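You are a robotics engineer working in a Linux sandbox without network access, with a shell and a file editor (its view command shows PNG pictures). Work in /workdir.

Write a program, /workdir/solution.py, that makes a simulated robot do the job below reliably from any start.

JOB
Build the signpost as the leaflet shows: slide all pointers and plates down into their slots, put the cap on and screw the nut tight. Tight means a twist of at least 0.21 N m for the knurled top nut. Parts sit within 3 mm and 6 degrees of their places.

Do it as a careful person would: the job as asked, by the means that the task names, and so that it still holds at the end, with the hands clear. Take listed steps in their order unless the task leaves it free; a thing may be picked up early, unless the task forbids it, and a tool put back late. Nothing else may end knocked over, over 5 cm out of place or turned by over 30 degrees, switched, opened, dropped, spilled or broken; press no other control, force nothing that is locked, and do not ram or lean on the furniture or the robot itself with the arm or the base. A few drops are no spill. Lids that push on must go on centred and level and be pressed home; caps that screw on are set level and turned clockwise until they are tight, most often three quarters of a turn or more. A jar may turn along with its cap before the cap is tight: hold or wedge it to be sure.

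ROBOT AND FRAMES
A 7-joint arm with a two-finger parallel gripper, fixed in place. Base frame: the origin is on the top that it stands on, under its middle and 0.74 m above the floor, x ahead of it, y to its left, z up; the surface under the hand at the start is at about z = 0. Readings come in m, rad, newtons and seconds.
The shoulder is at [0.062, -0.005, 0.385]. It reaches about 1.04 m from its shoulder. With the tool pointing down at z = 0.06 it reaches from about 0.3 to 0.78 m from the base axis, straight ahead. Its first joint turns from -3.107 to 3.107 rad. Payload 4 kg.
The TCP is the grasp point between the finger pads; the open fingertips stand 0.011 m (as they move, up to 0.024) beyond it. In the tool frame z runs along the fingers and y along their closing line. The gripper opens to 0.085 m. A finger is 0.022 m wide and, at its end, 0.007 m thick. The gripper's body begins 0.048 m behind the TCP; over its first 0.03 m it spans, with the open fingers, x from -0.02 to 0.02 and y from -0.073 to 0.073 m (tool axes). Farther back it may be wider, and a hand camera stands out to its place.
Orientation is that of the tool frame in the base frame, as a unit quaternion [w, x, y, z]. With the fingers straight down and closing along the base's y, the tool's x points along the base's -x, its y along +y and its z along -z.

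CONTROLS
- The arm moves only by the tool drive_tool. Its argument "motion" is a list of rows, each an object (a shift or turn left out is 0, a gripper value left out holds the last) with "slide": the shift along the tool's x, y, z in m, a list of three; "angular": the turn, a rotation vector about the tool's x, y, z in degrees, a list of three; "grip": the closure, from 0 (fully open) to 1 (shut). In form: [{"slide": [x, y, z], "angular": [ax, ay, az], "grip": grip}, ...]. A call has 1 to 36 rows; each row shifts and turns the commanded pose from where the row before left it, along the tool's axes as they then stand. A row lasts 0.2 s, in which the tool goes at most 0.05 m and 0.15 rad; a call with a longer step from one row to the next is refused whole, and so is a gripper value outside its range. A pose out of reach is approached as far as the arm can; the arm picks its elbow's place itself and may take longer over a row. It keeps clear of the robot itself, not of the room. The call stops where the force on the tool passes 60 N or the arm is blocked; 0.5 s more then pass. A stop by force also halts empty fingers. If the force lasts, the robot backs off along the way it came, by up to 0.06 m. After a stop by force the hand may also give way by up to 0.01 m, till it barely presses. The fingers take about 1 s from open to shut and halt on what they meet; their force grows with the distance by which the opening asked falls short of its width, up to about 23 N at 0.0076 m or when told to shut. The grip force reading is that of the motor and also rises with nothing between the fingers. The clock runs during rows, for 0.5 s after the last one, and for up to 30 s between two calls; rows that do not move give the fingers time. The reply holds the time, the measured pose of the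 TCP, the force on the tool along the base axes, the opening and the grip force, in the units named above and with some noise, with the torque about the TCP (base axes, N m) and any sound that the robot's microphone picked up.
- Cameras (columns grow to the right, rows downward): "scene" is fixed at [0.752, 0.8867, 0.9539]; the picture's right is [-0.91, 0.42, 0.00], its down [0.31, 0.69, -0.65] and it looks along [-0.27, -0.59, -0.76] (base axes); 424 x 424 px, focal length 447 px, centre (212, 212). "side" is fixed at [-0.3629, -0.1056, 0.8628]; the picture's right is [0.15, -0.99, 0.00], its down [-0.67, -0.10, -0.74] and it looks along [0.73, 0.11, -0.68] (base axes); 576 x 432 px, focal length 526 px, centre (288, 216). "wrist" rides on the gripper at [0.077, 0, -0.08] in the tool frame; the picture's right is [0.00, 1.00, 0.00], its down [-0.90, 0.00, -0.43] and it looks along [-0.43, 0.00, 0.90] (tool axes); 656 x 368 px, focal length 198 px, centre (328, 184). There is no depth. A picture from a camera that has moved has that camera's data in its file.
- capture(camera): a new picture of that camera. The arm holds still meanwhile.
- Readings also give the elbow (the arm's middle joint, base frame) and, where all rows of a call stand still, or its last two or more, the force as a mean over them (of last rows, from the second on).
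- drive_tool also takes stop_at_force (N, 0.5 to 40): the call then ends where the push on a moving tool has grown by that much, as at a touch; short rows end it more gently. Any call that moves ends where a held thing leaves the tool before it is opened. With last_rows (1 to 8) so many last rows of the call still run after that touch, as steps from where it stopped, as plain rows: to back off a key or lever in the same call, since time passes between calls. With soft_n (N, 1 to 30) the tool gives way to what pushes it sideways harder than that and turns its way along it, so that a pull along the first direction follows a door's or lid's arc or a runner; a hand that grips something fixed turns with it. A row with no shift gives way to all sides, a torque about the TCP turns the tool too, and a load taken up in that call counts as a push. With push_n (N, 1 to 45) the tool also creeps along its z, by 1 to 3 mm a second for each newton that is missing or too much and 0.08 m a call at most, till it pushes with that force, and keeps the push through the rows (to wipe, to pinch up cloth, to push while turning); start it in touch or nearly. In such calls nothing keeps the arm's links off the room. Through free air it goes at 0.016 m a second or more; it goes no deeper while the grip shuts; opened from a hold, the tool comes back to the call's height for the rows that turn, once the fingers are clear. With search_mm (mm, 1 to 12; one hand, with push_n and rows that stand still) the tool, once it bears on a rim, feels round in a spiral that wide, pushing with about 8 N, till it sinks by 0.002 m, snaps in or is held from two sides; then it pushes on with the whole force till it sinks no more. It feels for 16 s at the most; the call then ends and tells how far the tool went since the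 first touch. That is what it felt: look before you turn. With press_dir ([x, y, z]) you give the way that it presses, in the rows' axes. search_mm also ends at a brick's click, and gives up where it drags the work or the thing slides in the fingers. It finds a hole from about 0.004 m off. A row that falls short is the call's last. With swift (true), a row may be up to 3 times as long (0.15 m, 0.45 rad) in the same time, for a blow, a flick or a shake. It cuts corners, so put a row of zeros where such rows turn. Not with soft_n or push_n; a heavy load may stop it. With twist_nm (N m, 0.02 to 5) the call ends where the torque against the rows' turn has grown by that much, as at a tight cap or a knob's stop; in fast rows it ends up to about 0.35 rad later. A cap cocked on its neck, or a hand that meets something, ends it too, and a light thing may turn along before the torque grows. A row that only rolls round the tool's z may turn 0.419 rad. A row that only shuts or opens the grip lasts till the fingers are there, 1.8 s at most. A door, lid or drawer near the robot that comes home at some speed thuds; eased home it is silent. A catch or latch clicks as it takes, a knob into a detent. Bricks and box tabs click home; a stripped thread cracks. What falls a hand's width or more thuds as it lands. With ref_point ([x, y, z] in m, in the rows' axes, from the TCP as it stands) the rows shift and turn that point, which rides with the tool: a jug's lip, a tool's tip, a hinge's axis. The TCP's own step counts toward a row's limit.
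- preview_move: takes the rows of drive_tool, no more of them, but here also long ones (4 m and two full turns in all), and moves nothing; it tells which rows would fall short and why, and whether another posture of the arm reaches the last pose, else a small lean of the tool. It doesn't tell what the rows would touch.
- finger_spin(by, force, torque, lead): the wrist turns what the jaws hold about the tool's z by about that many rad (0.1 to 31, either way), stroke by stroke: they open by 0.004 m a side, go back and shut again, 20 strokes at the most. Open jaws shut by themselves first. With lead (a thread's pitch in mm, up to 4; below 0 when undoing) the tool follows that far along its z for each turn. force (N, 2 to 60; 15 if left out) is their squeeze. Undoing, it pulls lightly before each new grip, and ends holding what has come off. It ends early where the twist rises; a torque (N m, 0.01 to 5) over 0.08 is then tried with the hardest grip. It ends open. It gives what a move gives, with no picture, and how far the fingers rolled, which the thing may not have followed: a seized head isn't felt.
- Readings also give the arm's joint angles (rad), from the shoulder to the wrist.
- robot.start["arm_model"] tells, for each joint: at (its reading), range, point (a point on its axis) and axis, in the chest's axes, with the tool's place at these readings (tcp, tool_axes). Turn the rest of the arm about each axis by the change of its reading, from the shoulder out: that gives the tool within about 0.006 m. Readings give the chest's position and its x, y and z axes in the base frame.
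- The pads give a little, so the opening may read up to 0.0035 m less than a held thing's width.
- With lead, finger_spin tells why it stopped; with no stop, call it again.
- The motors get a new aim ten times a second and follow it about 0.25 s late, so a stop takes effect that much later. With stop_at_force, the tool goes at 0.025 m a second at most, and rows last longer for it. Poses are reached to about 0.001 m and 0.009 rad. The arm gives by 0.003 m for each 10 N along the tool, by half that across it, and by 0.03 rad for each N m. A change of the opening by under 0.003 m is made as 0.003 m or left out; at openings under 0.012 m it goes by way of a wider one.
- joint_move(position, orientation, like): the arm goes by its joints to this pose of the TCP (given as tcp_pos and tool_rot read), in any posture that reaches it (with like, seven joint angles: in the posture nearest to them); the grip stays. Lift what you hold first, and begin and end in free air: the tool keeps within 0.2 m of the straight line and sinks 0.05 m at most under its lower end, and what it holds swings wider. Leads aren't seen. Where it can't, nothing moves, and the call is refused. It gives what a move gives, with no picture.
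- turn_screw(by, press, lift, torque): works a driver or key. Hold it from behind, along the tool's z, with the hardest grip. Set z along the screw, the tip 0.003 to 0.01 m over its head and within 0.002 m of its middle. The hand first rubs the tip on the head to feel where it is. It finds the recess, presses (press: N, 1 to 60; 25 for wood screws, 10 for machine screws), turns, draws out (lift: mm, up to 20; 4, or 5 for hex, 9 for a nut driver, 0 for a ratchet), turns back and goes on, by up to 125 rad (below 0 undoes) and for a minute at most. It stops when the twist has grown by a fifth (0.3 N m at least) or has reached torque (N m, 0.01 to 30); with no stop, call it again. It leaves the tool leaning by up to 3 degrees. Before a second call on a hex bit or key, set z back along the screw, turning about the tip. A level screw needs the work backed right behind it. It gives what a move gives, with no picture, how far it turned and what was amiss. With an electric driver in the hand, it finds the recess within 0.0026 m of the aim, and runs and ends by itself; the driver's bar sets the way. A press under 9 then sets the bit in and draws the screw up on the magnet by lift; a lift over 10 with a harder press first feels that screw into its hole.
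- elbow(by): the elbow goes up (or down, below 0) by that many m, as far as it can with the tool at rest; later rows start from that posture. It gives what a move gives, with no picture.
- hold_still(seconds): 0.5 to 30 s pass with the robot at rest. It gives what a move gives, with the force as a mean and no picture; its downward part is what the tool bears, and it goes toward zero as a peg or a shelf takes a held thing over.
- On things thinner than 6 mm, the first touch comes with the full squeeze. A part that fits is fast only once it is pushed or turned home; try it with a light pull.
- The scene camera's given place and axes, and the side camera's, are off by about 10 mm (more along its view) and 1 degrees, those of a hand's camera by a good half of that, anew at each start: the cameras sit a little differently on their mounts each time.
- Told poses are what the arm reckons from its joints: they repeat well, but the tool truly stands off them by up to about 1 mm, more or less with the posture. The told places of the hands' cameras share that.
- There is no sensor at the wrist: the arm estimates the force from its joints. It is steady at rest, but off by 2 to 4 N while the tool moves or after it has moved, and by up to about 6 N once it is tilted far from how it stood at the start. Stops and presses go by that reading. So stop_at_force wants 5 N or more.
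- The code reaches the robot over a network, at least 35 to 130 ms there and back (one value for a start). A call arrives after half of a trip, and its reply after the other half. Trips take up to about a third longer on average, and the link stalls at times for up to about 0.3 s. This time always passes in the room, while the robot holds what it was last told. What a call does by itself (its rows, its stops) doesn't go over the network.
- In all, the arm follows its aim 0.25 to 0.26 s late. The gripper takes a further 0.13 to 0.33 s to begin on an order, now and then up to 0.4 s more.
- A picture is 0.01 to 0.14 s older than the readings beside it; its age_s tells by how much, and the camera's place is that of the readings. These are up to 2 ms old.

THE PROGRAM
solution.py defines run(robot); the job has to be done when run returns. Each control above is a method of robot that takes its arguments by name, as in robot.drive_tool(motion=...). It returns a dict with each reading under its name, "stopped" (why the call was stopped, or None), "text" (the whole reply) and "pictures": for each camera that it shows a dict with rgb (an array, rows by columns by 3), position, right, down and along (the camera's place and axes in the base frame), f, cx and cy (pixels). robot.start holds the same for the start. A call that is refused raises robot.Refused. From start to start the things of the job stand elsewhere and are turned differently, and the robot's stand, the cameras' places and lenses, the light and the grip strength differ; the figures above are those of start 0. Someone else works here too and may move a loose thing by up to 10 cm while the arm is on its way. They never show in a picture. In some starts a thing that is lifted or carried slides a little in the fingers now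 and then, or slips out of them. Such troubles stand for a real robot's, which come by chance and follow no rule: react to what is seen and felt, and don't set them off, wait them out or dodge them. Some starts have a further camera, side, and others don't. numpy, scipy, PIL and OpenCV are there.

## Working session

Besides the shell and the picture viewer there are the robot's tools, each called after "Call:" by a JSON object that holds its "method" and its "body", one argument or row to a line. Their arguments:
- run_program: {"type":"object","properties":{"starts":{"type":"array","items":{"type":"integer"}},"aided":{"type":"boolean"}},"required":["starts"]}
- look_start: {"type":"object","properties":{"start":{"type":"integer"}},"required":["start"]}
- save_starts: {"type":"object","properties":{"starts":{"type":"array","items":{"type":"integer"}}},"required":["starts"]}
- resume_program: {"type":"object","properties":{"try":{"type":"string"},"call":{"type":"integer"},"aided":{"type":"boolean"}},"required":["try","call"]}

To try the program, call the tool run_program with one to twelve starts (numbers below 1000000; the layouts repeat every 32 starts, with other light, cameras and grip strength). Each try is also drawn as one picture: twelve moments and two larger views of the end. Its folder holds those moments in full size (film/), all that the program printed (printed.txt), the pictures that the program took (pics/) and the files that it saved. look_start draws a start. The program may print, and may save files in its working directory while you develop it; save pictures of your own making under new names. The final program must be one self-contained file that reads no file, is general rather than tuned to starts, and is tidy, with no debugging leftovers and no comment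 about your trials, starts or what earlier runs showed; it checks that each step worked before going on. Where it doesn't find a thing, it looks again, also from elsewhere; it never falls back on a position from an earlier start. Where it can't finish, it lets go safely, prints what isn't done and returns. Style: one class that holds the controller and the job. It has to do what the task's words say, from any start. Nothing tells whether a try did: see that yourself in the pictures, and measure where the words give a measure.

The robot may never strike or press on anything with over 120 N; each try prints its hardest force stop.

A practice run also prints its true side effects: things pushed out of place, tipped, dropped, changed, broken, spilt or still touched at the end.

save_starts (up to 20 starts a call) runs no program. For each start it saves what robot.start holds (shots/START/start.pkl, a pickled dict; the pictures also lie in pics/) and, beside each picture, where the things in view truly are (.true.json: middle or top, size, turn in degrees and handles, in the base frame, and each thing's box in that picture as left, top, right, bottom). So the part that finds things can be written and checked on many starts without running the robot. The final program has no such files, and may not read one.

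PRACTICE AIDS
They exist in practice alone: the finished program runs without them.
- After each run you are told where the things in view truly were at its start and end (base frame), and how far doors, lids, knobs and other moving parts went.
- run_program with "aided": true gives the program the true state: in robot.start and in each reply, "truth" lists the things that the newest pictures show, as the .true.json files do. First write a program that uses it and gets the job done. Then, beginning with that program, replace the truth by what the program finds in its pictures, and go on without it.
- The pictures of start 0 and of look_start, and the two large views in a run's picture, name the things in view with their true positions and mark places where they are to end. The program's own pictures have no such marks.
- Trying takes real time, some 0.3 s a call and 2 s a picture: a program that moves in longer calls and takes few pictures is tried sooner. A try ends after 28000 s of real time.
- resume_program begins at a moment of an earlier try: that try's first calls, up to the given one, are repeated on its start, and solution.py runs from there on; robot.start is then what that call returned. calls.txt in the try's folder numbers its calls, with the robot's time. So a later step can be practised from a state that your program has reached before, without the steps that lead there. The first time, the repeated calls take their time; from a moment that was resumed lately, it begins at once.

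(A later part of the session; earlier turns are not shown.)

```bash
cd /workdir; wc -l src/*.py dev/*.py; cat src/a_geom.py src/b_things.py
```

```text
   135 src/a_geom.py
   228 src/b_things.py
   455 src/c_vision.py
   113 src/d_arm.py
   201 src/e_ctrl.py
   187 src/f_look.py
   335 src/g_job.py
    49 dev/base.py
    53 dev/calib0.py
    34 dev/calib1.py
    31 dev/calib2.py
    28 dev/debug.py
    31 dev/e1.py
    14 dev/e10.py
    39 dev/e2.py
    17 dev/e3.py
    35 dev/e4.py
    35 dev/e5.py
    33 dev/e6.py
    14 dev/e7.py
    30 dev/e8.py
    15 dev/e9.py
    34 dev/ev1.py
    13 dev/ev2.py
     5 dev/full.py
    23 dev/gev.py
    19 dev/gset.py
    32 dev/kin.py
    39 dev/lib.py
    15 dev/mkres.py
    53 dev/plan1.py
    11 dev/post0.py
    30 dev/post1.py
    17 dev/stand.py
    14 dev/t_kin.py
    57 dev/trace.py
  2474 total
"""Build the signpost of the leaflet: six pointers, two plates, the cap and the nut."""
from itertools import product
from types import SimpleNamespace

import cv2
import numpy as np
from scipy.spatial import ConvexHull
from scipy.spatial.transform import Rotation

# ---------------------------------------------------------------- poses (4 x 4 matrices)

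UP = np.array([0.0, 0.0, 1.0])


def shift(x=0.0, y=0.0, z=0.0):
    pose = np.eye(4)
    pose[:3, 3] = x, y, z
    return pose


def spin(vector):
    """The turn by a rotation vector (rad)."""
    pose = np.eye(4)
    pose[:3, :3] = cv2.Rodrigues(np.asarray(vector, float))[0]
    return pose


def turn(axis, degrees):
    return spin(np.radians(degrees) * np.eye(3)['xyz'.index(axis)])


def nudge(step):
    """The pose of a small step: three shifts, then a rotation vector."""
    return shift(*step[:3]) @ spin(step[3:6])


def nudges(steps):
    poses = np.tile(np.eye(4), (len(steps), 1, 1))
    poses[:, :3, 3], poses[:, :3, :3] = steps[:, :3], Rotation.from_rotvec(steps[:, 3:]).as_matrix()
    return poses


def step_of(pose):
    return np.r_[pose[:3, 3], Rotation.from_matrix(pose[:3, :3]).as_rotvec()]


def inverse(pose):
    return np.linalg.inv(pose)


def apply(pose, points):
    return np.asarray(points, float) @ pose[:3, :3].T + pose[:3, 3]


def apply_each(poses, points):
    return points @ poses[:, :3, :3].transpose(0, 2, 1) + poses[:, None, :3, 3]


def unit(vectors):
    return vectors / np.maximum(np.linalg.norm(vectors, axis=-1, keepdims=True), 1e-12)


def frame(axes, place):
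    """The pose with these three (rounded) axes at this place."""
    u, _, vt = np.linalg.svd(np.array(axes, float).T)
    pose = shift(*place)
    pose[:3, :3] = u @ vt
    return pose


def heading(pose):
    """Where the pose's x axis points, in degrees about the vertical."""
    return np.degrees(np.arctan2(pose[1, 0], pose[0, 0]))


def angle_between(a, b):
    return np.degrees(np.arccos(np.clip(np.dot(a, b), -1, 1)))


# ---------------------------------------------------------------- shapes (unions of convex pieces)

def prism(outline, axis, low, high):
    """An outline drawn out along an axis (0, 1, 2); all in mm. Gives its corners and edges in m."""
    rings = [np.insert(np.array(outline, float), axis, level, axis=1) / 1000 for level in (low, high)]
    edges = [(a, b) for ring in rings for a, b in zip(ring, np.roll(ring, -1, axis=0))]
    return np.vstack(rings), edges + list(zip(*rings))


def block(x0, x1, y0, y1, z0, z1):
    return prism([(x0, y0), (x1, y0), (x1, y1), (x0, y1)], 2, z0, z1)


def lathe(profile, sides=16):
    """A convex body turned about z, from (radius, z) pairs in mm."""
    angles = np.arange(sides) * 2 * np.pi / sides
    rings = [np.c_[r * np.cos(angles), r * np.sin(angles), np.full(sides, z)] / 1000 for r, z in profile]
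    return np.vstack(rings), []


def edge_points(edges, spacing, most):
    """Points along edges, with the edges' directions."""
    points, along = [np.empty((0, 3))], [np.empty((0, 3))]
    for a, b in edges:
        count = int(np.clip(np.linalg.norm(b - a) / spacing, 1, most))
        points.append(a + np.outer((np.arange(count) + 1) / (count + 1), b - a))
        along.append(np.tile(unit(b - a), (count, 1)))
    return np.vstack(points), np.vstack(along)


def lattice(xs, ys, zs):
    return np.array([(x, y, z) for x in xs for y in ys for z in zs]) / 1000


def solid(*pieces, core=None, edges=None, spacing=0.003, most=14):
    """A shape: the corners and faces of its pieces, points on those edges that can show, and points inside."""
    hulls = [np.unique(ConvexHull(corners).equations.round(7), axis=0) for corners, _ in pieces]
    size = max(map(len, hulls))
    faces = np.array([np.vstack([h, np.tile(h[0], (size - len(h), 1))]) for h in hulls])
    points, along = edge_points(edges or [e for _, own in pieces for e in own], spacing, most)
    if edges is None:
        free = ((points @ faces[..., :3].transpose(0, 2, 1) + faces[:, None, :, 3]).max(2) < 1e-5).sum(0) < 2
        points, along = points[free], along[free]
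    return SimpleNamespace(corners=[c for c, _ in pieces], faces=faces, points=points, along=along, core=core)


def blocked(shape, pose, eye, points, reach):
    """Which sight lines from the eye to the points meet the shape, within that share of their length."""
    local = inverse(pose)
    eye = apply(local, eye)
    rate = (apply(local, points) - eye) @ shape.faces[..., :3].transpose(0, 2, 1)
    height = (shape.faces[..., :3] @ eye + shape.faces[..., 3])[:, None, :]
    at = -height / np.where(np.abs(rate) < 1e-12, 1e-12, rate)
    enter = np.where(rate <= -1e-12, at, 0).max(2)
    leave = np.where(rate > -1e-12, at, np.inf).min(2)
    return ((enter < leave) & (enter < reach)).any(0)


# ---------------------------------------------------------------- the things (sizes in mm)
# Post: z up from the table, x to its right, y to its back. Pointer and plate: the origin is the
# middle of the T's back, x leads away from the post, z is up. Cap and nut: z up from the underside.

POST_TOP = 0.227
STUD_TOP = 0.247
SLOT_AT = 0.0116                # from the post's axis to the back of a T that sits in the middle of its slot
SLOT_FLOOR = 0.050
SLOT_TURN = {'right': 0, 'left': 180, 'front': -90}


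def post_shape():
    slotted = [(19, -19), (19, -2.55), (15.9, -2.55), (15.9, -7.5), (11.05, -7.5), (11.05, 7.5),
               (15.9, 7.5), (15.9, 2.55), (19, 2.55), (19, 19)]
    lines = [(slotted, degrees, POST_TOP) for degrees in SLOT_TURN.values()]
    lines += [([(19, -19), (19, 19)], 90, POST_TOP)]
    lines += [([(48, -48), (48, 48)], degrees, 0.004) for degrees in (0, 90, 180, 270)]
    edges = []
    for line, degrees, level in lines:
        corners = apply(turn('z', degrees), [(x / 1000, y / 1000, level) for x, y in line])
        edges += list(zip(corners, corners[1:]))
    return solid(block(-19, 19, -19, 19, 0, POST_TOP * 1000), block(-26, 26, -26, 26, 0, 35),
                 lathe([(4.5, POST_TOP * 1000), (4.5, STUD_TOP * 1000)], 8), edges=edges, spacing=0.002)


POST = post_shape()
POINTER_PIECES = (block(0, 3.7, -6.85, 6.85, -27.5, 27.5),
                  prism([(3.7, -27.5), (180, -27.5), (205, 0), (180, 27.5), (3.7, 27.5)], 1, -2, 2))
POINTER = solid(*POINTER_PIECES, core=np.vstack([lattice(range(6, 176, 13), [0], (-22, -14, 14, 22)),
                                                 lattice(range(6, 200, 9), [0], [0])]))
PLATE_PIECES = (block(0, 3.7, -6.85, 6.85, -41.2, 41.2), block(3.7, 8, -2, 2, -41.2, 41.2),
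                block(8, 11, -32, 32, -41.2, 41.2))
PLATE = solid(*PLATE_PIECES, core=lattice([9.5], (-28, -20, 0, 20, 28), (-16, -3, 10, 23, 33, 39)))
FINE = {'pointer': solid(*POINTER_PIECES, core=np.vstack([POINTER.core, lattice([2], (-5, 5), range(-24, 25, 6))]),
                         spacing=0.001, most=30),
        'plate': solid(*PLATE_PIECES, core=PLATE.core, spacing=0.001, most=20)}
CAP = solid(block(-22.5, 22.5, -22.5, 22.5, 0, 16), core=lattice((-18, -8, 8, 18), (-18, -8, 8, 18), (3, 13)),
            spacing=0.0015)
NUT = solid(lathe([(14.7, 0), (14.7, 18), (13.7, 20), (11, 22), (3, 25)], 32),
            core=lattice((-9, 0, 9), (-9, 0, 9), (8, 18)))
RACK = solid(block(-95, 95, -72, 72, 0, 12),
             *[block(x - 8, x + 8, y + side - 3.5, y + side + 3.5, 12, 28)
               for x in (-55, 55) for y in (-54, 0, 54) for side in (-6.3, 6.3)],
             core=lattice(range(-87, 88, 29), range(-65, 66, 26), [12]), spacing=0.008)
STAND = solid(block(-78, 78, -28, 28, 0, 10), block(-78, 78, -15, -7, 10, 26), block(-78, 78, 7, 15, 10, 26),
              core=lattice(range(-72, 73, 18), (-23, -11, 11, 23), [10]))
LEAFLET = solid(prism([(-96, 0), (96, 0), (40, 265)], 0, -210, 210),
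                core=np.vstack([lattice(range(-195, 196, 39), [z / 2 - 94], [z]) for z in (8, 70, 130, 200, 250)]))


def rest(middle, pose, give):
    """A way to lie on the table: the pose with the thing's middle over the origin, and how much that may vary
    (up in mm, then about the table's x and y in degrees)."""
    return SimpleNamespace(pose=pose @ shift(*-np.array(middle) / 1000), middle=np.array(middle) / 1000,
                           sigma=np.r_[give[0] / 1000, np.radians(give[1:])])


# Per kind: its shape, its length and width from above (m), the heights where it shows, and its ways to lie.
KINDS = {
    'pointer': (POINTER, (0.2, 0.025), (0.012, 0.03, 0.048),
                [rest((102, 0, 0), shift(z=0.033), (7, 1.5, 4)),
                 rest((102, 0, 0), shift(z=0.01) @ turn('x', 90), (7, 10, 5))]),
    'plate': (PLATE, (0.06, 0.02), (0.01, 0.04, 0.06, 0.08),
              [rest((5.5, 0, 0), shift(z=0.049) @ turn('z', 90), (4, 2, 1)),
               rest((5.5, 0, 0), shift(z=0.008) @ turn('y', -90), (4, 8, 5)),
               rest((5.5, 0, 0), shift(z=0.008) @ turn('y', 90), (4, 5, 5))]),
    'cap': (CAP, (0.04, 0.04), (0.008, 0.016), [rest((0, 0, 8), shift(z=0.009), (3, 2, 2))]),
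    'nut': (NUT, (0.025, 0.025), (0.012,), [rest((0, 0, 12), shift(z=0.013), (3, 0.1, 0.1))]),
    'rack': (RACK, (0.19, 0.144), (0.012,), [rest((0, 0, 0), np.eye(4), (0.1, 0.1, 0.1))]),
    'stand': (STAND, (0.156, 0.056), (0.01, 0.02), [rest((0, 0, 0), np.eye(4), (0.1, 0.1, 0.1))]),
    'leaflet': (LEAFLET, (0.42, 0.17), (0.06, 0.12), [rest((0, 0, 0), np.eye(4), (0.1, 0.1, 0.1))])}
COLOUR_OF = {'snowflake plate': 'orange', 'house name plate': 'white', 'post cap': 'black', 'knurled top nut': 'yellow',
             'leaflet': 'white', 'first rack': 'walnut', 'second rack': 'walnut', 'plate stand': 'walnut'}
BENCH = np.array([0.65, 0.44])  # half the table's size; the post stands in its middle
ROBOT = solid(block(-105, 120, -145, 225, 60, 103), block(-85, -15, 145, 215, 0, 900), block(5, 115, -55, 55, 0, 440),
              lathe([(110, 0), (110, 60)]))
BENCH_TOP = solid(block(-650, 650, -440, 440, -1, 0))


def kind_of(name):
    return name.split()[-1]


def colour_of(name):
    return COLOUR_OF.get(name, name.split()[0])


# ---------------------------------------------------------------- the hand (tool frame)

def fingertip(opening):
    """How far the fingertips stand beyond the TCP."""
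    return 0.024 - 0.057 + np.sqrt(0.057 ** 2 - (opening / 2 - 0.006) ** 2)


def hand_balls(opening):
    """The hand as balls (x, y, z, radius); the first PAD_BALLS of them are the finger pads."""
    gap, tip, share = opening / 2, fingertip(opening), opening / 0.085
    pads = [(x, gap + r, tip - back, r) for x in (-0.008, 0, 0.008)
            for back, r in ((0.0035, 0.0035), (0.011, 0.006), (0.02, 0.006), (0.03, 0.006))]
    root, knee = np.array([gap + 0.008, tip - 0.044]), np.array([gap + 0.023, tip - 0.049])
    outer, inner = np.array([0.054 + 0.008 * share, -0.065 - 0.023 * share]), np.array([0.013, -0.078])
    links = [(x, *(a + (b - a) * s), 0.009) for a, b in ((knee, outer), (root, inner))
             for s in np.linspace(0, 1, 5) for x in (-0.009, 0.009)]
    side = np.array(pads + links + [(0, 0.02, -0.069, 0.021), (0, 0.024, -0.087, 0.02), (0.058, 0.028, -0.149, 0.022)])
    both = np.stack([side, side * [1, -1, 1, 1]], 1).reshape(-1, 4)
    return np.vstack([both, [(0, 0, -0.068, 0.021), (0, 0, -0.115, 0.041), (0, 0, -0.15, 0.042),
                             (-0.04, 0, -0.097, 0.02), (0.078, 0, -0.097, 0.02), (0.052, 0, -0.111, 0.011),
                             (0.058, 0, -0.149, 0.022)]])


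PAD_BALLS = 24


def finger_outlines(opening):
    """Convex point sets that cover the fingers and the palm, as the hand's camera sees them."""
    gap, tip = opening / 2, fingertip(opening)
    pad = [(x, y, z) for x in (-0.012, 0.012) for y in (gap - 0.001, gap + 0.014) for z in (tip + 0.001, tip - 0.04)]
    links = [(x, y, z) for x in (-0.02, 0.02) for y, z in ((gap - 0.001, tip - 0.039), (gap + 0.033, tip - 0.04),
                                                         (0.075, -0.08), (0, -0.08))]
    palm = [(x, y, z) for x in (-0.022, 0.022) for y in (0, 0.03) for z in (-0.046, -0.08)]
    return [np.array(part) * [1, side, 1] for part in (pad, links, palm) for side in (1, -1)]


def ball_grid(xs, ys, zs, radius):
    return np.insert(lattice(xs, ys, zs), 3, radius / 1000, axis=1)


# Boxes (mm) that hold each kind of thing, and balls that stand for it while it is carried.
BULK = {'post': [((-19, -19, 0), (19, 19, 227)), ((-4, -4, 227), (4, 4, 247)), ((-48, -48, 0), (48, 48, 12)),
                 ((-27, -27, 0), (27, 27, 36))],
        'pointer': [((0, -7, -27.5), (4, 7, 27.5)), ((4, -2, -27.5), (190, 2, 27.5)), ((190, -2, -15), (205, 2, 15))],
        'plate': [((0, -7, -41.2), (8, 7, 41.2)), ((8, -32, -41.2), (11, 32, 41.2))],
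        'cap': [((-22.5, -22.5, 0), (22.5, 22.5, 16))],
        'nut': [((-14, -14, 0), (14, 14, 25))],
        'rack': [((-95, -72, 0), (95, 72, 12))] + [((x - 9, y - 10, 12), (x + 9, y + 10, 28))
                                                   for x in (-55, 55) for y in (-54, 0, 54)],
        'stand': [((-78, -28, 0), (78, 28, 10)), ((-78, -15, 10), (78, 15, 26))],
        'leaflet': [((-220, z / 2 - 106, z), (220, 100, z + 68)) for z in (0, 68, 136, 204)]}
BALLS = {'pointer': np.vstack([ball_grid(range(4, 181, 16), [0], (-23.5, 0, 23.5), 4), ball_grid([201], [0], [0], 4)]),
         'plate': ball_grid([7], range(-28, 29, 14), (-37, -12, 12, 37), 4),
         'cap': ball_grid((-15, 0, 15), (-15, 0, 15), [8], 8),
         'nut': ball_grid([0], [0], [13], 13)}


# ---------------------------------------------------------------- the leaflet's steps

WORDS = {'green pointer': 'Village  30 min', 'brown pointer': 'Old Mill  20 min', 'red pointer': 'North Ridge  2 h',
         'pink pointer': 'Winter Trail  1 h', 'blue pointer': 'High Pass  3 h', 'yellow pointer': 'Lake Valley  45 min'}

STEPS = {'green pointer': ('right', 0), 'brown pointer': ('left', 0), 'red pointer': ('right', 1),
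         'pink pointer': ('left', 1), 'blue pointer': ('right', 2), 'yellow pointer': ('left', 2),
         'snowflake plate': ('front', 0), 'house name plate': ('front', 1), 'post cap': None, 'knurled top nut': None}
SURVEY_ORDER = ['leaflet', 'green pointer', 'red pointer', 'pink pointer', 'blue pointer', 'yellow pointer',
                'snowflake plate', 'house name plate', 'plate stand', 'brown pointer', 'post cap', 'knurled top nut',
                'first rack', 'second rack']
UNDERSIDE = {'pointer': -0.0275, 'plate': -0.0412, 'cap': 0, 'nut': 0}
CAP_SEAT = 0.217
NUT_SEAT = 0.233
NUT_START = 0.2405              # the nut's underside where its thread first takes
PITCH = 0.00125
TWIST = 0.26                    # N m, with a margin over the 0.21 that count as tight


def seat_of(name):
    """Where a part belongs, in the post's frame."""
    kind = kind_of(name)
    if STEPS[name] is None:
        return shift(z=CAP_SEAT if kind == 'cap' else NUT_SEAT)
    side, level = STEPS[name]
    return turn('z', SLOT_TURN[side]) @ shift(SLOT_AT, 0, SLOT_FLOOR - (2 * level + 1) * UNDERSIDE[kind])


def rise_of(name):
    """How far above its seat a part first meets the post."""
    top = {'cap': STUD_TOP - 0.010, 'nut': STUD_TOP}.get(kind_of(name), POST_TOP)
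    return top - seat_of(name)[2, 3] - UNDERSIDE[kind_of(name)]


# ---------------------------------------------------------------- ways to hold the parts

def holds_of(kind):
    """Per hold: the tool's pose in the part's frame, the width held, the opening beforehand, a cost, how far the
    hand may stay higher for the table's sake, how the shutting fingers tip the part, and whether it suits the post."""
    rows = []

    def add(pose, width, gape, cost, spare=0.0, tip=0, fits=False):
        tipped = shift(z=UNDERSIDE[kind]) @ turn('x', tip) @ shift(z=-UNDERSIDE[kind])
        for flip in (0, 180):
            rows.append((pose @ turn('z', flip), width / 1000, gape / 1000, cost, spare / 1000, tipped,
                         fits and (flip == 0 or kind in ('cap', 'nut'))))

    def at(x, z, lean):
        return shift(x / 1000, 0, z / 1000) @ turn('y', 180 + lean)

    def low_corner(width, lean):
        return 1000 * fingertip(width / 1000) * np.cos(np.radians(lean)) + 11 * abs(np.sin(np.radians(lean)))

    if kind == 'pointer':
        for x, lean in product((32, 42, 55, 72, 90, 125, 160), range(-70, 71, 10)):
            for z in (19, 25):
                add(at(x, z, lean), 4, 26, abs(lean) / 200 + (z - 19) / 15 + max(0, x - 100) / 200, fits=x <= 90)
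            for tip in (-36, -26, -14, 14, 26, 36) if x in (32, 90, 160) else ():
                add(at(x, 25, lean), 4, min(20 + 1.8 * abs(tip), 85), 3 + abs(tip) / 10 + abs(lean) / 100, tip=tip)
        for side, x, lean, under in product((90, -90), range(55, 156, 20), range(-45, 46, 15), (4, 8)):
            add(turn('x', side) @ at(x, low_corner(55, lean) - under, lean), 55, 70,
                1 + abs(x - 95) / 60 + abs(lean) / 45 - under / 15, spare=under - 1.5)
    elif kind == 'plate':
        for lean, x, z in product(range(-90, 91, 10), (9.5, 15), (26, 33)):
            add(at(x, z, lean), 64, 76, abs(lean) / 200 + (x - 9.5) / 20 + (z - 26) / 20, fits=-30 < lean < 80)
        for lean, z in product((40, 50, 60, 75, 90), (0, 20)):
            add(at(1.5 + low_corner(64, 90 - lean), z, lean), 64, 76, 1, spare=3, fits=lean < 70 and z > 0)
            add(at(7 - low_corner(14, 90 - lean), z, -lean), 14, 36, 1, spare=1)
    elif kind == 'cap':
        for side, lean in product((0, 90), range(-60, 61, 15)):
            add(turn('z', side) @ at(0.12 * lean, low_corner(45, lean) + 3, lean), 45, 62, abs(lean) / 45, fits=True)
    else:
        for side, lean in product(range(0, 180, 15), range(-60, 61, 15)):
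            add(turn('z', side) @ at(0.2 * lean, low_corner(30, lean) + 3, lean), 30, 48, abs(lean) / 45, fits=lean == 0)
    return SimpleNamespace(**dict(zip(('grip', 'width', 'gape', 'cost', 'spare', 'tipped', 'fits'), map(np.array, zip(*rows)))))


HOLDS = {kind: holds_of(kind) for kind in UNDERSIDE}

# How a part can be set down on its own: upright, and a pointer also on its T.
STANCES = {kind: [shift(-0.1 * (kind == 'pointer'), 0, -below)] for kind, below in UNDERSIDE.items()}
STANCES['pointer'].append(turn('y', -90))
```

```bash
cd /workdir; cat src/c_vision.py
```

```text
# ---------------------------------------------------------------- pictures

def make_view(picture):
    """A picture with its camera, and a mask of the pixels that count."""
    rgb = picture['rgb'].astype(np.float32)
    pose = frame([picture['right'], picture['down'], picture['along']], picture['position'])
    return SimpleNamespace(rgb=rgb, pose=pose, focal=picture['f'], tool=None,
                           centre=np.array([picture['cx'] - 0.5, picture['cy'] - 0.5]),
                           clear=np.ones(rgb.shape[:2], np.float32), maps={})


def project(view, points):
    local = apply(inverse(view.pose), points)
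    depth = local[..., 2:]
    return np.where(depth > 0.005, local[..., :2] / np.maximum(depth, 0.005) * view.focal + view.centre, -1e4)


def lookup(image, pixels):
    """The image's values at these pixels, zero outside it."""
    flat = pixels.reshape(-1, 2).astype(np.float32)
    padded = np.resize(flat, (len(flat) // 1024 + 1, 1024, 2))
    values = cv2.remap(image, padded, None, cv2.INTER_LINEAR)
    return values.reshape(-1, *image.shape[2:])[:len(flat)].reshape(*pixels.shape[:-1], *image.shape[2:])


def paint(mask, view, point_sets, value):
    """Fill the outlines of convex point sets into a mask."""
    for points in point_sets:
        depth = apply(inverse(view.pose), points)[:, 2] - 0.01
        ahead, behind = points[depth > 0], points[depth <= 0]
        share = depth[depth > 0, None] / (depth[depth > 0, None] - depth[depth <= 0])
        cuts = ahead[:, None] + share[..., None] * (behind - ahead[:, None])
        if len(ahead):
            pixels = project(view, np.vstack([ahead, cuts.reshape(-1, 3)]))
            cv2.fillConvexPoly(mask, cv2.convexHull(np.round(pixels * 16).astype(np.int32)), value, shift=4)
    return mask


def tints(view):
    """Per pixel: redness, blueness and brightness (log ratios), measured against the wood in the picture."""
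    if 'tints' not in view.maps:
        level = np.log(view.rgb + 8)
        red, green, blue = level.transpose(2, 0, 1)
        wood = level[(red > green + 0.1) & (green > blue + 0.15) & (view.clear > 0)]
        wood = wood if len(wood) > 500 else level.reshape(-1, 3)
        red, green, blue = (level - np.median(wood[wood[:, 1] >= np.median(wood[:, 1])], axis=0)).transpose(2, 0, 1)
        view.maps['tints'] = np.dstack([red - green, blue - green, green])
    return view.maps['tints']


def ramp(value, low, high):
    return np.clip((value - low) / (high - low), 0, 1)


# Colours, as tests on a pixel's redness r, blueness b and brightness v.
COLOURS = {
    'green': lambda r, b, v: ramp(r + 0.4 * b, -0.15, -0.3) * ramp(b, 0.3, 0.15) * ramp(r, -0.1, -0.22),
    'blue': lambda r, b, v: ramp(b - r, 0.55, 0.85) * ramp(b, 0.35, 0.5) * ramp(r, 0.05, -0.1),
    'pink': lambda r, b, v: ramp(r, 0.08, 0.25) * ramp(b - 0.25 * r, 0.15, 0.3),
    'red': lambda r, b, v: ramp(r + 0.5 * b, 0.2, 0.38) * ramp(b - 0.25 * r, 0.22, 0.1) * ramp(b, -0.5, -0.35),
    'yellow': lambda r, b, v: ramp(b, -0.25, -0.5) * ramp(r + 0.3 * b, 0.08, -0.02) * ramp(r, -0.25, -0.15),
    'orange': lambda r, b, v: ramp(b, -0.22, -0.45) * ramp(r + 0.25 * b, 0.1, 0.2) * ramp(r + 0.5 * b, 0.5, 0.35),
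    'brown': lambda r, b, v: (ramp(r, -0.05, 0.03) * ramp(b, -0.5, -0.35) * ramp(r + 0.5 * b, 0.32, 0.22)
                              * ramp(v - r, -0.4, -1.1)),
    'black': lambda r, b, v: ramp(v, -0.3, -0.55) * ramp(b - r, 0.15, 0.35) * ramp(b, 0.52, 0.42) * ramp(b, 0.05, 0.15),
    'white': lambda r, b, v: ramp(v, -0.75, -0.45) * ramp(b - r, 0.1, 0.25) * ramp(b - r, 0.8, 0.65) * ramp(r, 0.1, 0),
    'walnut': lambda r, b, v: ramp(r + 0.6 * b - 0.15 * v, 0.04, 0.17) * ramp(np.hypot(r - 0.1, b), 0.3, 0.2),
    'dark': lambda r, b, v: ramp(v, -0.2, -0.5) * ramp(b - r, 0.4, 0.6) * ramp(b - r, 1.25, 1.05),
    'grey': lambda r, b, v: ramp(v, -0.7, -0.4) * ramp(b - r, 0.2, 0.4)}


def shade(view, name):
    """How much each pixel looks like this colour, 0 to 1."""
    if name not in view.maps:
        like = COLOURS[name](*tints(view).transpose(2, 0, 1))
        if name == 'brown':                     # brown wood is all around, but only the pointer bears letters
            like = 0.5 * like + 2 * brown_lettering(view)
        view.maps[name] = (like * view.clear).astype(np.float32)
    return view.maps[name]


def brown_lettering(view):
    """How much each pixel looks like white print on a dark, warm ground."""
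    red, blue, bright = cv2.GaussianBlur(tints(view), (0, 0), 0.7).transpose(2, 0, 1)
    disc = cv2.getStructuringElement(cv2.MORPH_ELLIPSE, (13, 13))
    paler, brighter = (cv2.morphologyEx(level, cv2.MORPH_TOPHAT, disc) for level in (blue - red, bright))
    ground = cv2.morphologyEx(red, cv2.MORPH_CLOSE, disc)
    return (ramp(paler, 0.1, 0.3) * ramp(brighter, 0.15, 0.4) * ramp(bright - brighter, -0.35, -0.55)
            * ramp(ground, 0, 0.06) * ramp(ground, 0.45, 0.35) * ramp(blue - red, -0.15, 0.05))


def slopes(view):
    """The colour gradient's structure tensor (xx, xy, yy), squashed so that every clear edge counts alike."""
    if 'slopes' not in view.maps:
        smooth = cv2.GaussianBlur(np.sqrt(view.rgb), (0, 0), 1.0)
        dx, dy = (cv2.Sobel(smooth, -1, *order, scale=1 / 8) for order in ((1, 0), (0, 1)))
        tensor = np.dstack([(dx * dx).sum(2), (dx * dy).sum(2), (dy * dy).sum(2)])
        view.maps['slopes'] = tensor / (tensor[..., :1] + tensor[..., 2:] + 0.3) * view.clear[..., None]
    return view.maps['slopes']


def seen_edges(view, shape, pose, screens=()):
    """The shape's edge points that this view shows: in its own frame, as pixels, and the edges' normals."""
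    eye = view.pose[:3, 3]
    if not len(shape.points):                   # a round shape has no edges but its outline
        pixels = project(view, apply(pose, shape.corners[0]))
        ring = cv2.convexHull(pixels.astype(np.float32), returnPoints=False).ravel()
        normals = unit(pixels[np.roll(ring, 1)] - pixels[np.roll(ring, -1)])[:, ::-1] * [1, -1]
        shown = lookup(view.clear, pixels[ring]) > 0.99
        return shape.corners[0][ring][shown], pixels[ring][shown], normals[shown]
    points = apply(pose, shape.points)
    pixels = project(view, points)
    along = project(view, points + shape.along @ pose[:3, :3].T * 1e-3) - pixels
    scale = view.focal * 1e-3 / np.linalg.norm(points - eye, axis=1)
    shown = (lookup(view.clear, pixels) > 0.99) & (np.linalg.norm(along, axis=1) > 0.1 * scale)
    for other, place in [(shape, pose), *screens]:
        shown &= ~blocked(other, place, eye, points, 0.997)
    return shape.points[shown], pixels[shown], unit(along[shown])[:, ::-1] * [1, -1]


def edge_match(view, shape, pose, poses, screens=()):
    """For poses near the given one: the share of the shape's edges that lie on edges of the picture."""
    own, _, normals = seen_edges(view, shape, pose, screens)
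    if len(own) < 8:
        return np.zeros(len(poses))
    tensor = lookup(slopes(view), project(view, apply_each(poses, own)))
    nx, ny = normals.T
    across = tensor[..., 0] * nx * nx + 2 * tensor[..., 1] * nx * ny + tensor[..., 2] * ny * ny
    return (1.5 * across - 0.5 * (tensor[..., 0] + tensor[..., 2])).mean(1)


def profiles(image, pixels, normals, offsets):
    """The image along each normal, smoothed a little along the edge."""
    sideways = normals[:, None, None, ::-1] * [1, -1] * np.array([-0.8, 0, 0.8])[:, None]
    return lookup(image, pixels[:, None, None] + normals[:, None, None] * offsets[:, None, None] + sideways).mean(2)


def peak(strength, offsets, span):
    """Per row, the offset and the height of the strongest peak, with near ones preferred."""
    inner = strength[:, 1:-1]
    crest = (inner >= strength[:, :-2]) & (inner >= strength[:, 2:])
    best = (inner * crest * np.exp(-0.5 * (offsets[1:-1] / span) ** 2)).argmax(1) + 1
    before, at, after = (strength[np.arange(len(best)), best + k] for k in (-1, 0, 1))
    part = np.clip(0.5 * (before - after) / np.minimum(before - 2 * at + after, -1e-6), -1, 1)
    return offsets[best] + part * (offsets[1] - offsets[0]), at * crest.any(1)


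def sharp_edges(view, shape, pose, span, screens=()):
    """Pair the shape's edge points with the picture's edges within span pixels: points, pixels, normals, weights."""
    own, pixels, normals = seen_edges(view, shape, pose, screens)
    offsets = np.arange(-span - 1, span + 1.01, 0.25)
    colours = profiles(view.rgb, pixels, normals, offsets)
    found, height = peak(np.linalg.norm(colours[:, 6:] - colours[:, :-6], axis=2), offsets[3:-3], span)
    return own, pixels + normals * found[:, None], normals, ramp(height, 5, 30)


def misfit(view, pose, pairs):
    """The distances in pixels between the shape's edges at this pose and the edges they were paired with."""
    own, pixels, normals, _ = pairs
    return ((project(view, apply(pose, own)) - pixels) * normals).sum(1)


def adjust(errors, start, sigma, scale):
    """A few robust Gauss-Newton steps. errors(x) gives distances and their weights; x is held near 0 by sigma."""
    x = np.array(start, float)
    for _ in range(3):
        error, weight = errors(x)
        rates = np.array([(errors(x + 1e-6 * e)[0] - error) / 1e-6 for e in np.eye(len(x))])
        weight = weight / (1 + (error / scale) ** 2) ** 2 / (3 * scale) ** 2
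        x -= np.linalg.solve((rates * weight) @ rates.T + np.diag(sigma ** -2.0),
                             rates @ (weight * error) + x / sigma ** 2)
    return x


def fit(shape, pose, views, sigma, spans, pair=sharp_edges, about=None, start=np.zeros(6)):
    """Move the shape onto its edges in the views. sigma says how far it may shift and turn in the frame 'about'."""
    about = pose if about is None else about
    rest = inverse(about) @ pose
    sigma, step = np.maximum(sigma, 1e-6), start
    for span in spans:
        pairs = [pair(view, shape, about @ nudge(step) @ rest, span) for view in views]
        weights = np.concatenate([p[3] for p in pairs])

        def errors(x):
            moved = about @ nudge(x) @ rest
            return np.concatenate([misfit(v, moved, p) for v, p in zip(views, pairs)]), weights
        step = adjust(errors, step, sigma, 0.4 * span)
    return about @ nudge(step) @ rest


def grid_of(*ranges):
    """All combinations of values, from (half width, step) pairs."""
    axes = [np.arange(-round(half / step), round(half / step) + 1) * step for half, step in ranges]
    return np.stack(np.meshgrid(*axes, indexing='ij'), -1).reshape(-1, len(axes))


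def post_in(view, guess, reach, headings):
    """The post's pose as this one view has it, and how well it matches."""
    best = (-1, guess)
    pixel = (view.pose[2, 3] - POST_TOP) / view.focal
    offsets = grid_of((reach, pixel), (reach, pixel))
    for degrees in headings:
        pose = guess @ turn('z', degrees)
        poses = np.tile(pose, (len(offsets), 1, 1))
        poses[:, :2, 3] += offsets
        match = edge_match(view, POST, pose, poses)
        best = max(best, (match.max(), poses[match.argmax()]), key=lambda b: b[0])
    return best[1], best[0]


def post_sites(views):
    """Places on the table that look like the post's dark foot under its bright top, best first."""
    cell = 0.005
    ground = np.dstack(np.meshgrid(np.arange(-0.2, 0.85, cell), np.arange(-0.85, 0.85, cell)))
    radius = np.hypot(*np.meshgrid(*[np.arange(-20, 21) * cell] * 2))

    def ring(view, name, level, low, high):
        kernel = ((radius >= low) & (radius < high)).astype(np.float32)
        plan = lookup(shade(view, name), project(view, np.insert(ground, 2, level, axis=2)))
        return cv2.filter2D(plan, -1, kernel / kernel.sum())

    total = 0
    for view in views:
        foot = ring(view, 'dark', 0.008, 0.02, 0.05) - 1.5 * ring(view, 'dark', 0.008, 0.07, 0.09)
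        top = ring(view, 'grey', POST_TOP, 0, 0.018) - ring(view, 'grey', POST_TOP, 0.03, 0.05)
        votes = np.clip(foot, 0, 1) * (0.3 + np.clip(cv2.dilate(top, np.ones((3, 3))), 0, 1))
        total = total + votes * 0.3 + cv2.dilate(votes, np.ones((9, 9))) ** 2
    total[np.linalg.norm(ground, axis=2) < 0.18] = 0
    sites = []
    for _ in range(4):
        cell_at = np.unravel_index(total.argmax(), total.shape)
        sites.append((ground[cell_at], total[cell_at]))
        total[np.linalg.norm(ground - ground[cell_at], axis=2) < 0.1] = 0
    return sites


def calibrate(views, mount, post, rough):
    """From views all round the post: the camera's true pose on the hand, the post's, and how well they match.
    rough says that neither is known well enough yet to pair the post's edges with those of the pictures."""
    x, sigma = np.zeros(9), np.array([0.008, 0.008, 0.012, 0.01, 0.01, 0.01, 0.02, 0.02, 0.1])

    def post_at(x):
        for view in views:
            view.pose = view.tool @ mount @ nudge(x[:6])
        return post @ nudge([x[6], x[7], 0, 0, 0, x[8]])

    if rough:
        ways = [[post_in(view, post @ turn('z', side), 0.014, (-4, -2, 0, 2, 4)) for view in views]
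                for side in (0, 90, 180, 270)]
        alone = [pose for pose, _ in max(ways, key=lambda way: sum(match for _, match in way))]
        post, top = alone[0], POST.points[POST.points[:, 2] > 0.1][::4]
        marks = [project(view, apply(pose, top)) for view, pose in zip(views, alone)]

        def mark_errors(x):
            points = apply(post_at(x), top)
            error = np.concatenate([(project(view, points) - mark).ravel() for view, mark in zip(views, marks)])
            return error, np.ones(len(error))
        for scale in (20, 5, 2):
            x = adjust(mark_errors, x, sigma, scale)
    for span in (3, 3, 2, 1.5, 1.2, 1.2):
        pairs = [sharp_edges(view, POST, post_at(x), span) for view in views]
        weights = np.concatenate([p[3] for p in pairs])
        x = adjust(lambda x: (np.concatenate([misfit(view, post_at(x), p) for view, p in zip(views, pairs)]), weights),
                   x, sigma, 0.4 * span)
    pose = post_at(x)
    return mount @ nudge(x[:6]), pose, np.mean([edge_match(view, POST, pose, pose[None])[0] for view in views])


def surround(view, shape, pose):
    """Points, in the shape's frame, that this view shows just outside its outline."""
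    own, _, normals = seen_edges(view, shape, pose)
    points, eye = apply(pose, own), view.pose[:3, 3]
    width = 0.002 + 2 * np.linalg.norm(points - eye, axis=1, keepdims=True) / view.focal
    both = np.vstack([points + side * width * (normals @ view.pose[:3, :2].T) for side in (1, -1)])
    return apply(inverse(pose), both[~blocked(shape, pose, eye, both, np.inf)])


def shown_size(view, shape, pose):
    """How large the view shows the shape: the root of its unhidden area in pixels."""
    pixels = project(view, apply(pose, shape.core))
    share = lookup(view.clear, pixels).mean()
    if share < 0.3 or np.abs(pixels).max() > 3000:
        return 0
    return share * np.sqrt(cv2.contourArea(cv2.convexHull(pixels.astype(np.float32))) + 0.5 * np.ptp(pixels, axis=0).max())


def best_views(views, shape, pose, count):
    sizes = [shown_size(view, shape, pose) for view in views]
    return [views[k] for k in np.argsort(sizes)[::-1][:count] if sizes[k] > 0]


def contrast(views, shape, colour, pose, poses):
    """For poses near the given one: how much more the shape has of the colour than its surround."""
    sums = np.zeros((2, 2, len(poses)))
    for view in views:
        weight = np.sqrt(shown_size(view, shape, pose))
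        for side, points in enumerate((shape.core, surround(view, shape, pose))):
            if len(points):
                pixels = project(view, apply_each(poses, points))
                sums[side] += [weight * lookup(image, pixels).mean(1) for image in (shade(view, colour), view.clear)]
    inside, outside = sums[:, 0] / (sums[:, 1] + 0.3)
    return inside - outside


def likeness(views, shape, colour, pose):
    """How well the views show the shape at this pose, by its colour and by its edges (about 1 at best)."""
    if not views:
        return 0
    edges = np.average([edge_match(view, shape, pose, pose[None])[0] for view in views],
                       weights=[shown_size(view, shape, pose) + 1e-6 for view in views])
    return 0.5 * (contrast(views, shape, colour, pose, pose[None])[0] + edges)


def climb(score, about, own, sigma, chance):
    """The step for which the pose about @ step @ own scores best, from ever narrower random steps."""
    mean, spread = np.zeros(6), np.array(sigma, float)
    for _ in range(8):
        steps = mean + spread * chance.normal(size=(150, 6))
        steps[0] = mean
        value = score(about @ nudge(mean) @ own, about @ nudges(steps) @ own) - 0.004 * ((steps / sigma) ** 2).sum(1)
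        best = steps[np.argsort(value)[-15:]]
        mean, spread = best.mean(0), 0.7 * np.sqrt(((best - mean) ** 2).mean(0)) + 0.15 * spread
    return mean


def between_fingers(view, name, guess):
    """The pose of a held part near the guess. Between the pads it can only slide and pivot in their plane."""
    shape, colour = FINE.get(kind_of(name), KINDS[kind_of(name)][0]), colour_of(name)
    pads = view.tool @ shift(z=0.008)
    own = inverse(pads) @ guess
    sight = unit((inverse(pads) @ guess)[:3, 3] - (inverse(pads) @ view.pose)[:3, 3])
    across, deep, pivot = grid_of((0.0064, 0.0004), (0.003, 0.003), (0.21 * (kind_of(name) != 'nut'), 0.01)).T
    steps = np.c_[np.outer(across, [sight[2], 0, -sight[0]]) + np.outer(deep, sight * [1, 0, 1]), np.outer(pivot, [0, 1, 0])]
    sigma = np.array([0.002, 0.0005, 0.002, 0.005, 0.06, 0.005])

    def merit(pose, poses):
        change = np.array([step_of(inverse(pads) @ p @ inverse(own)) for p in poses]) if len(poses) == 1 else steps
        return (edge_match(view, shape, pose, poses) + WC * contrast([view], shape, colour, pose, poses)
                - WP * np.sqrt(1 + ((change / sigma) ** 2).sum(1)))
    merits, starts = merit(guess, pads @ nudges(steps) @ own), [np.zeros(6)]
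    for _ in range(5):
        starts.append(steps[merits.argmax()])
        merits[(np.abs(steps - starts[-1]) < [0.0015, 1, 0.004, 1, 0.025, 1]).all(1)] = -np.inf
    fits = [fit(shape, guess, [view], sigma, (2, 1.5, 1.2, 1.2), about=pads, start=start) for start in starts]
    return max(fits, key=lambda pose: merit(pose, pose[None])[0])


WC,WP=0.5,0.02
def sites(views, name, post, count):
    """Places and headings on the table where the views show the thing's colour in about its size, best first."""
    _, (length, width), levels, _ = KINDS[kind_of(name)]
    cell = 0.005
    ground = np.dstack(np.meshgrid(*[np.arange(-half, half, cell) for half in BENCH]))
    found = seen = 0
    for view in views:
        for level in levels:
            if level not in view.maps:
                view.maps[level] = project(view, apply(post, np.insert(ground, 2, level, axis=2))).astype(np.float32)
            found = found + lookup(shade(view, colour_of(name)), view.maps[level])
            seen = seen + lookup(view.clear, view.maps[level])
    plan = found / (seen + 0.5)
    reach = int((np.hypot(length, width) / 2 + 0.03) / cell)
    x, y = np.meshgrid(*[np.arange(-reach, reach + 1) * cell] * 2)
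    headings, votes = np.arange(0, 180, 10), []
    for angle in np.radians(headings):
        out = np.maximum(np.abs(x * np.cos(angle) + y * np.sin(angle)) - length / 2,
                         np.abs(y * np.cos(angle) - x * np.sin(angle)) - width / 2)
        inner, outer = out < 0, (out > 0.012) & (out < 0.03)
        votes.append(cv2.filter2D(plan, -1, inner / inner.sum() - outer / outer.sum(), borderType=cv2.BORDER_CONSTANT))
    votes, found = np.array(votes), []
    for _ in range(count):
        k, row, column = np.unravel_index(votes.argmax(), votes.shape)
        if votes[k, row, column] < max(0.03, 0.3 * found[0][1] if found else 0):
            break
        found.append((post @ shift(*ground[row, column]) @ turn('z', headings[k]), votes[k, row, column]))
        votes[:, np.linalg.norm(ground - ground[row, column], axis=2) < 0.25 * length + 0.02] = 0
    return [site for site, _ in found]


def polish(views, name, pose):
    """The thing's pose on the edges near this pose, and its likeness there."""
    shape, _, _, rests = KINDS[kind_of(name)]
    near = best_views(views, shape, pose, 5)
    if not near:
        return 0, pose
    way = max(rests, key=lambda way: abs(way.pose[2, :3] @ pose[2, :3]))
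    sigma = np.r_[0.008, 0.008, way.sigma[0], [way.sigma[1:].max()] * 2, 0.1]
    pose = fit(shape, pose, near[:3], sigma, (4, 3, 2, 1.5), about=shift(*apply(pose, way.middle)))
    return likeness(near, shape, colour_of(name), pose), pose


def place_at(views, name, site, chance):
    """The thing's likeliest pose near a site, and its likeness there."""
    shape, (length, width), _, rests = KINDS[kind_of(name)]
    colour, tries = colour_of(name), []
    for way in rests:
        for degrees in (0, 180) if length > width else (0, 45):
            about = site @ turn('z', degrees) @ shift(*apply(way.pose, way.middle))
            own = inverse(about) @ site @ turn('z', degrees) @ way.pose
            near = best_views(views, shape, about @ own, 5)
            if near:
                sigma = np.r_[0.006 + 0.08 * length, 0.008 + 0.3 * width, way.sigma, 0.08 + 0.003 / length + 0.1 * width / length]
                step = climb(lambda pose, poses: contrast(near, shape, colour, pose, poses), about, own, sigma, chance)
                score, pose = polish(near, name, about @ nudge(step) @ own)
                tries.append((score - 0.03 * (way is not rests[0]), pose, way))
    if not tries:
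        return 0, None
    score, pose, way = max(tries, key=lambda t: t[0])
    if kind_of(name) == 'pointer':              # its two ends look much alike
        middle = shift(*way.middle)
        ends = [pose @ middle @ turn('y', end) @ shift(x) @ inverse(middle) @ turn('x', end)
                for end in (0, 180) for x in (-0.024, -0.012, 0, 0.012, 0.024)]
        return max((polish(views, name, end) for end in ends), key=lambda t: t[0])
    return score, pose


def find(views, name, post, chance, hints=()):
    """The thing's likeliest pose on the table, and its likeness there. The hints are further sites to try."""
    return max((place_at(views, name, site, chance) for site in [*hints, *sites(views, name, post, 3)]),
               key=lambda t: t[0], default=(0, None))


def without(views, shape, pose, outside=False):
    """The views with this shape blanked out, or all that lies outside it."""
    cut = []
    for view in views:
        mask = paint(np.zeros(view.clear.shape, np.uint8), view, [apply(pose, c) for c in shape.corners], 1)
        keep = 1 - cv2.dilate(1 - mask if outside else mask, np.ones((3, 3)))
        tints(view)
        maps = {key: image for key, image in view.maps.items() if key == 'tints' or not isinstance(key, str)}
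        cut.append(SimpleNamespace(**{**vars(view), 'clear': view.clear * keep, 'maps': maps}))
    return cut


def reads_upright(views, name, pose):
    """How much better a pointer's words match the right way up than upside down, at this pose."""
    words = np.zeros((60, 520), np.uint8)
    cv2.putText(words, WORDS[name], (10, 40), cv2.FONT_HERSHEY_SIMPLEX, 1.2, 255, 4, cv2.LINE_AA)
    left, _, width, _ = cv2.boundingRect(words)
    patterns = [cv2.GaussianBlur(cv2.resize(words[:, left:left + width].astype(np.float32), size,
                                            interpolation=cv2.INTER_AREA), (0, 0), 2)
                for size in product((276, 284, 292), (46, 53, 60))]
    total = 0
    for view in best_views(views, POINTER, pose, 3):
        side = 1 if apply(inverse(pose), view.pose[:3, 3])[1] > 0 else -1
        x, z = np.meshgrid(np.arange(25, 188, 0.5)[::-side], np.arange(18, -18, -0.5))
        pixels = project(view, apply(pose, np.dstack([x, np.full(x.shape, 2 * side), z]) / 1000))
        face = lookup(view.rgb, pixels)[..., 1]
        ink = np.abs(face - np.median(face)) * lookup(view.clear, pixels)
        up, down = (max(cv2.matchTemplate(ink[::way, ::way].copy(), pattern, cv2.TM_CCOEFF_NORMED).max()
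                        for pattern in patterns) for way in (1, -1))
        total += max(up, down) ** 2 * (up - down)
    return total
```

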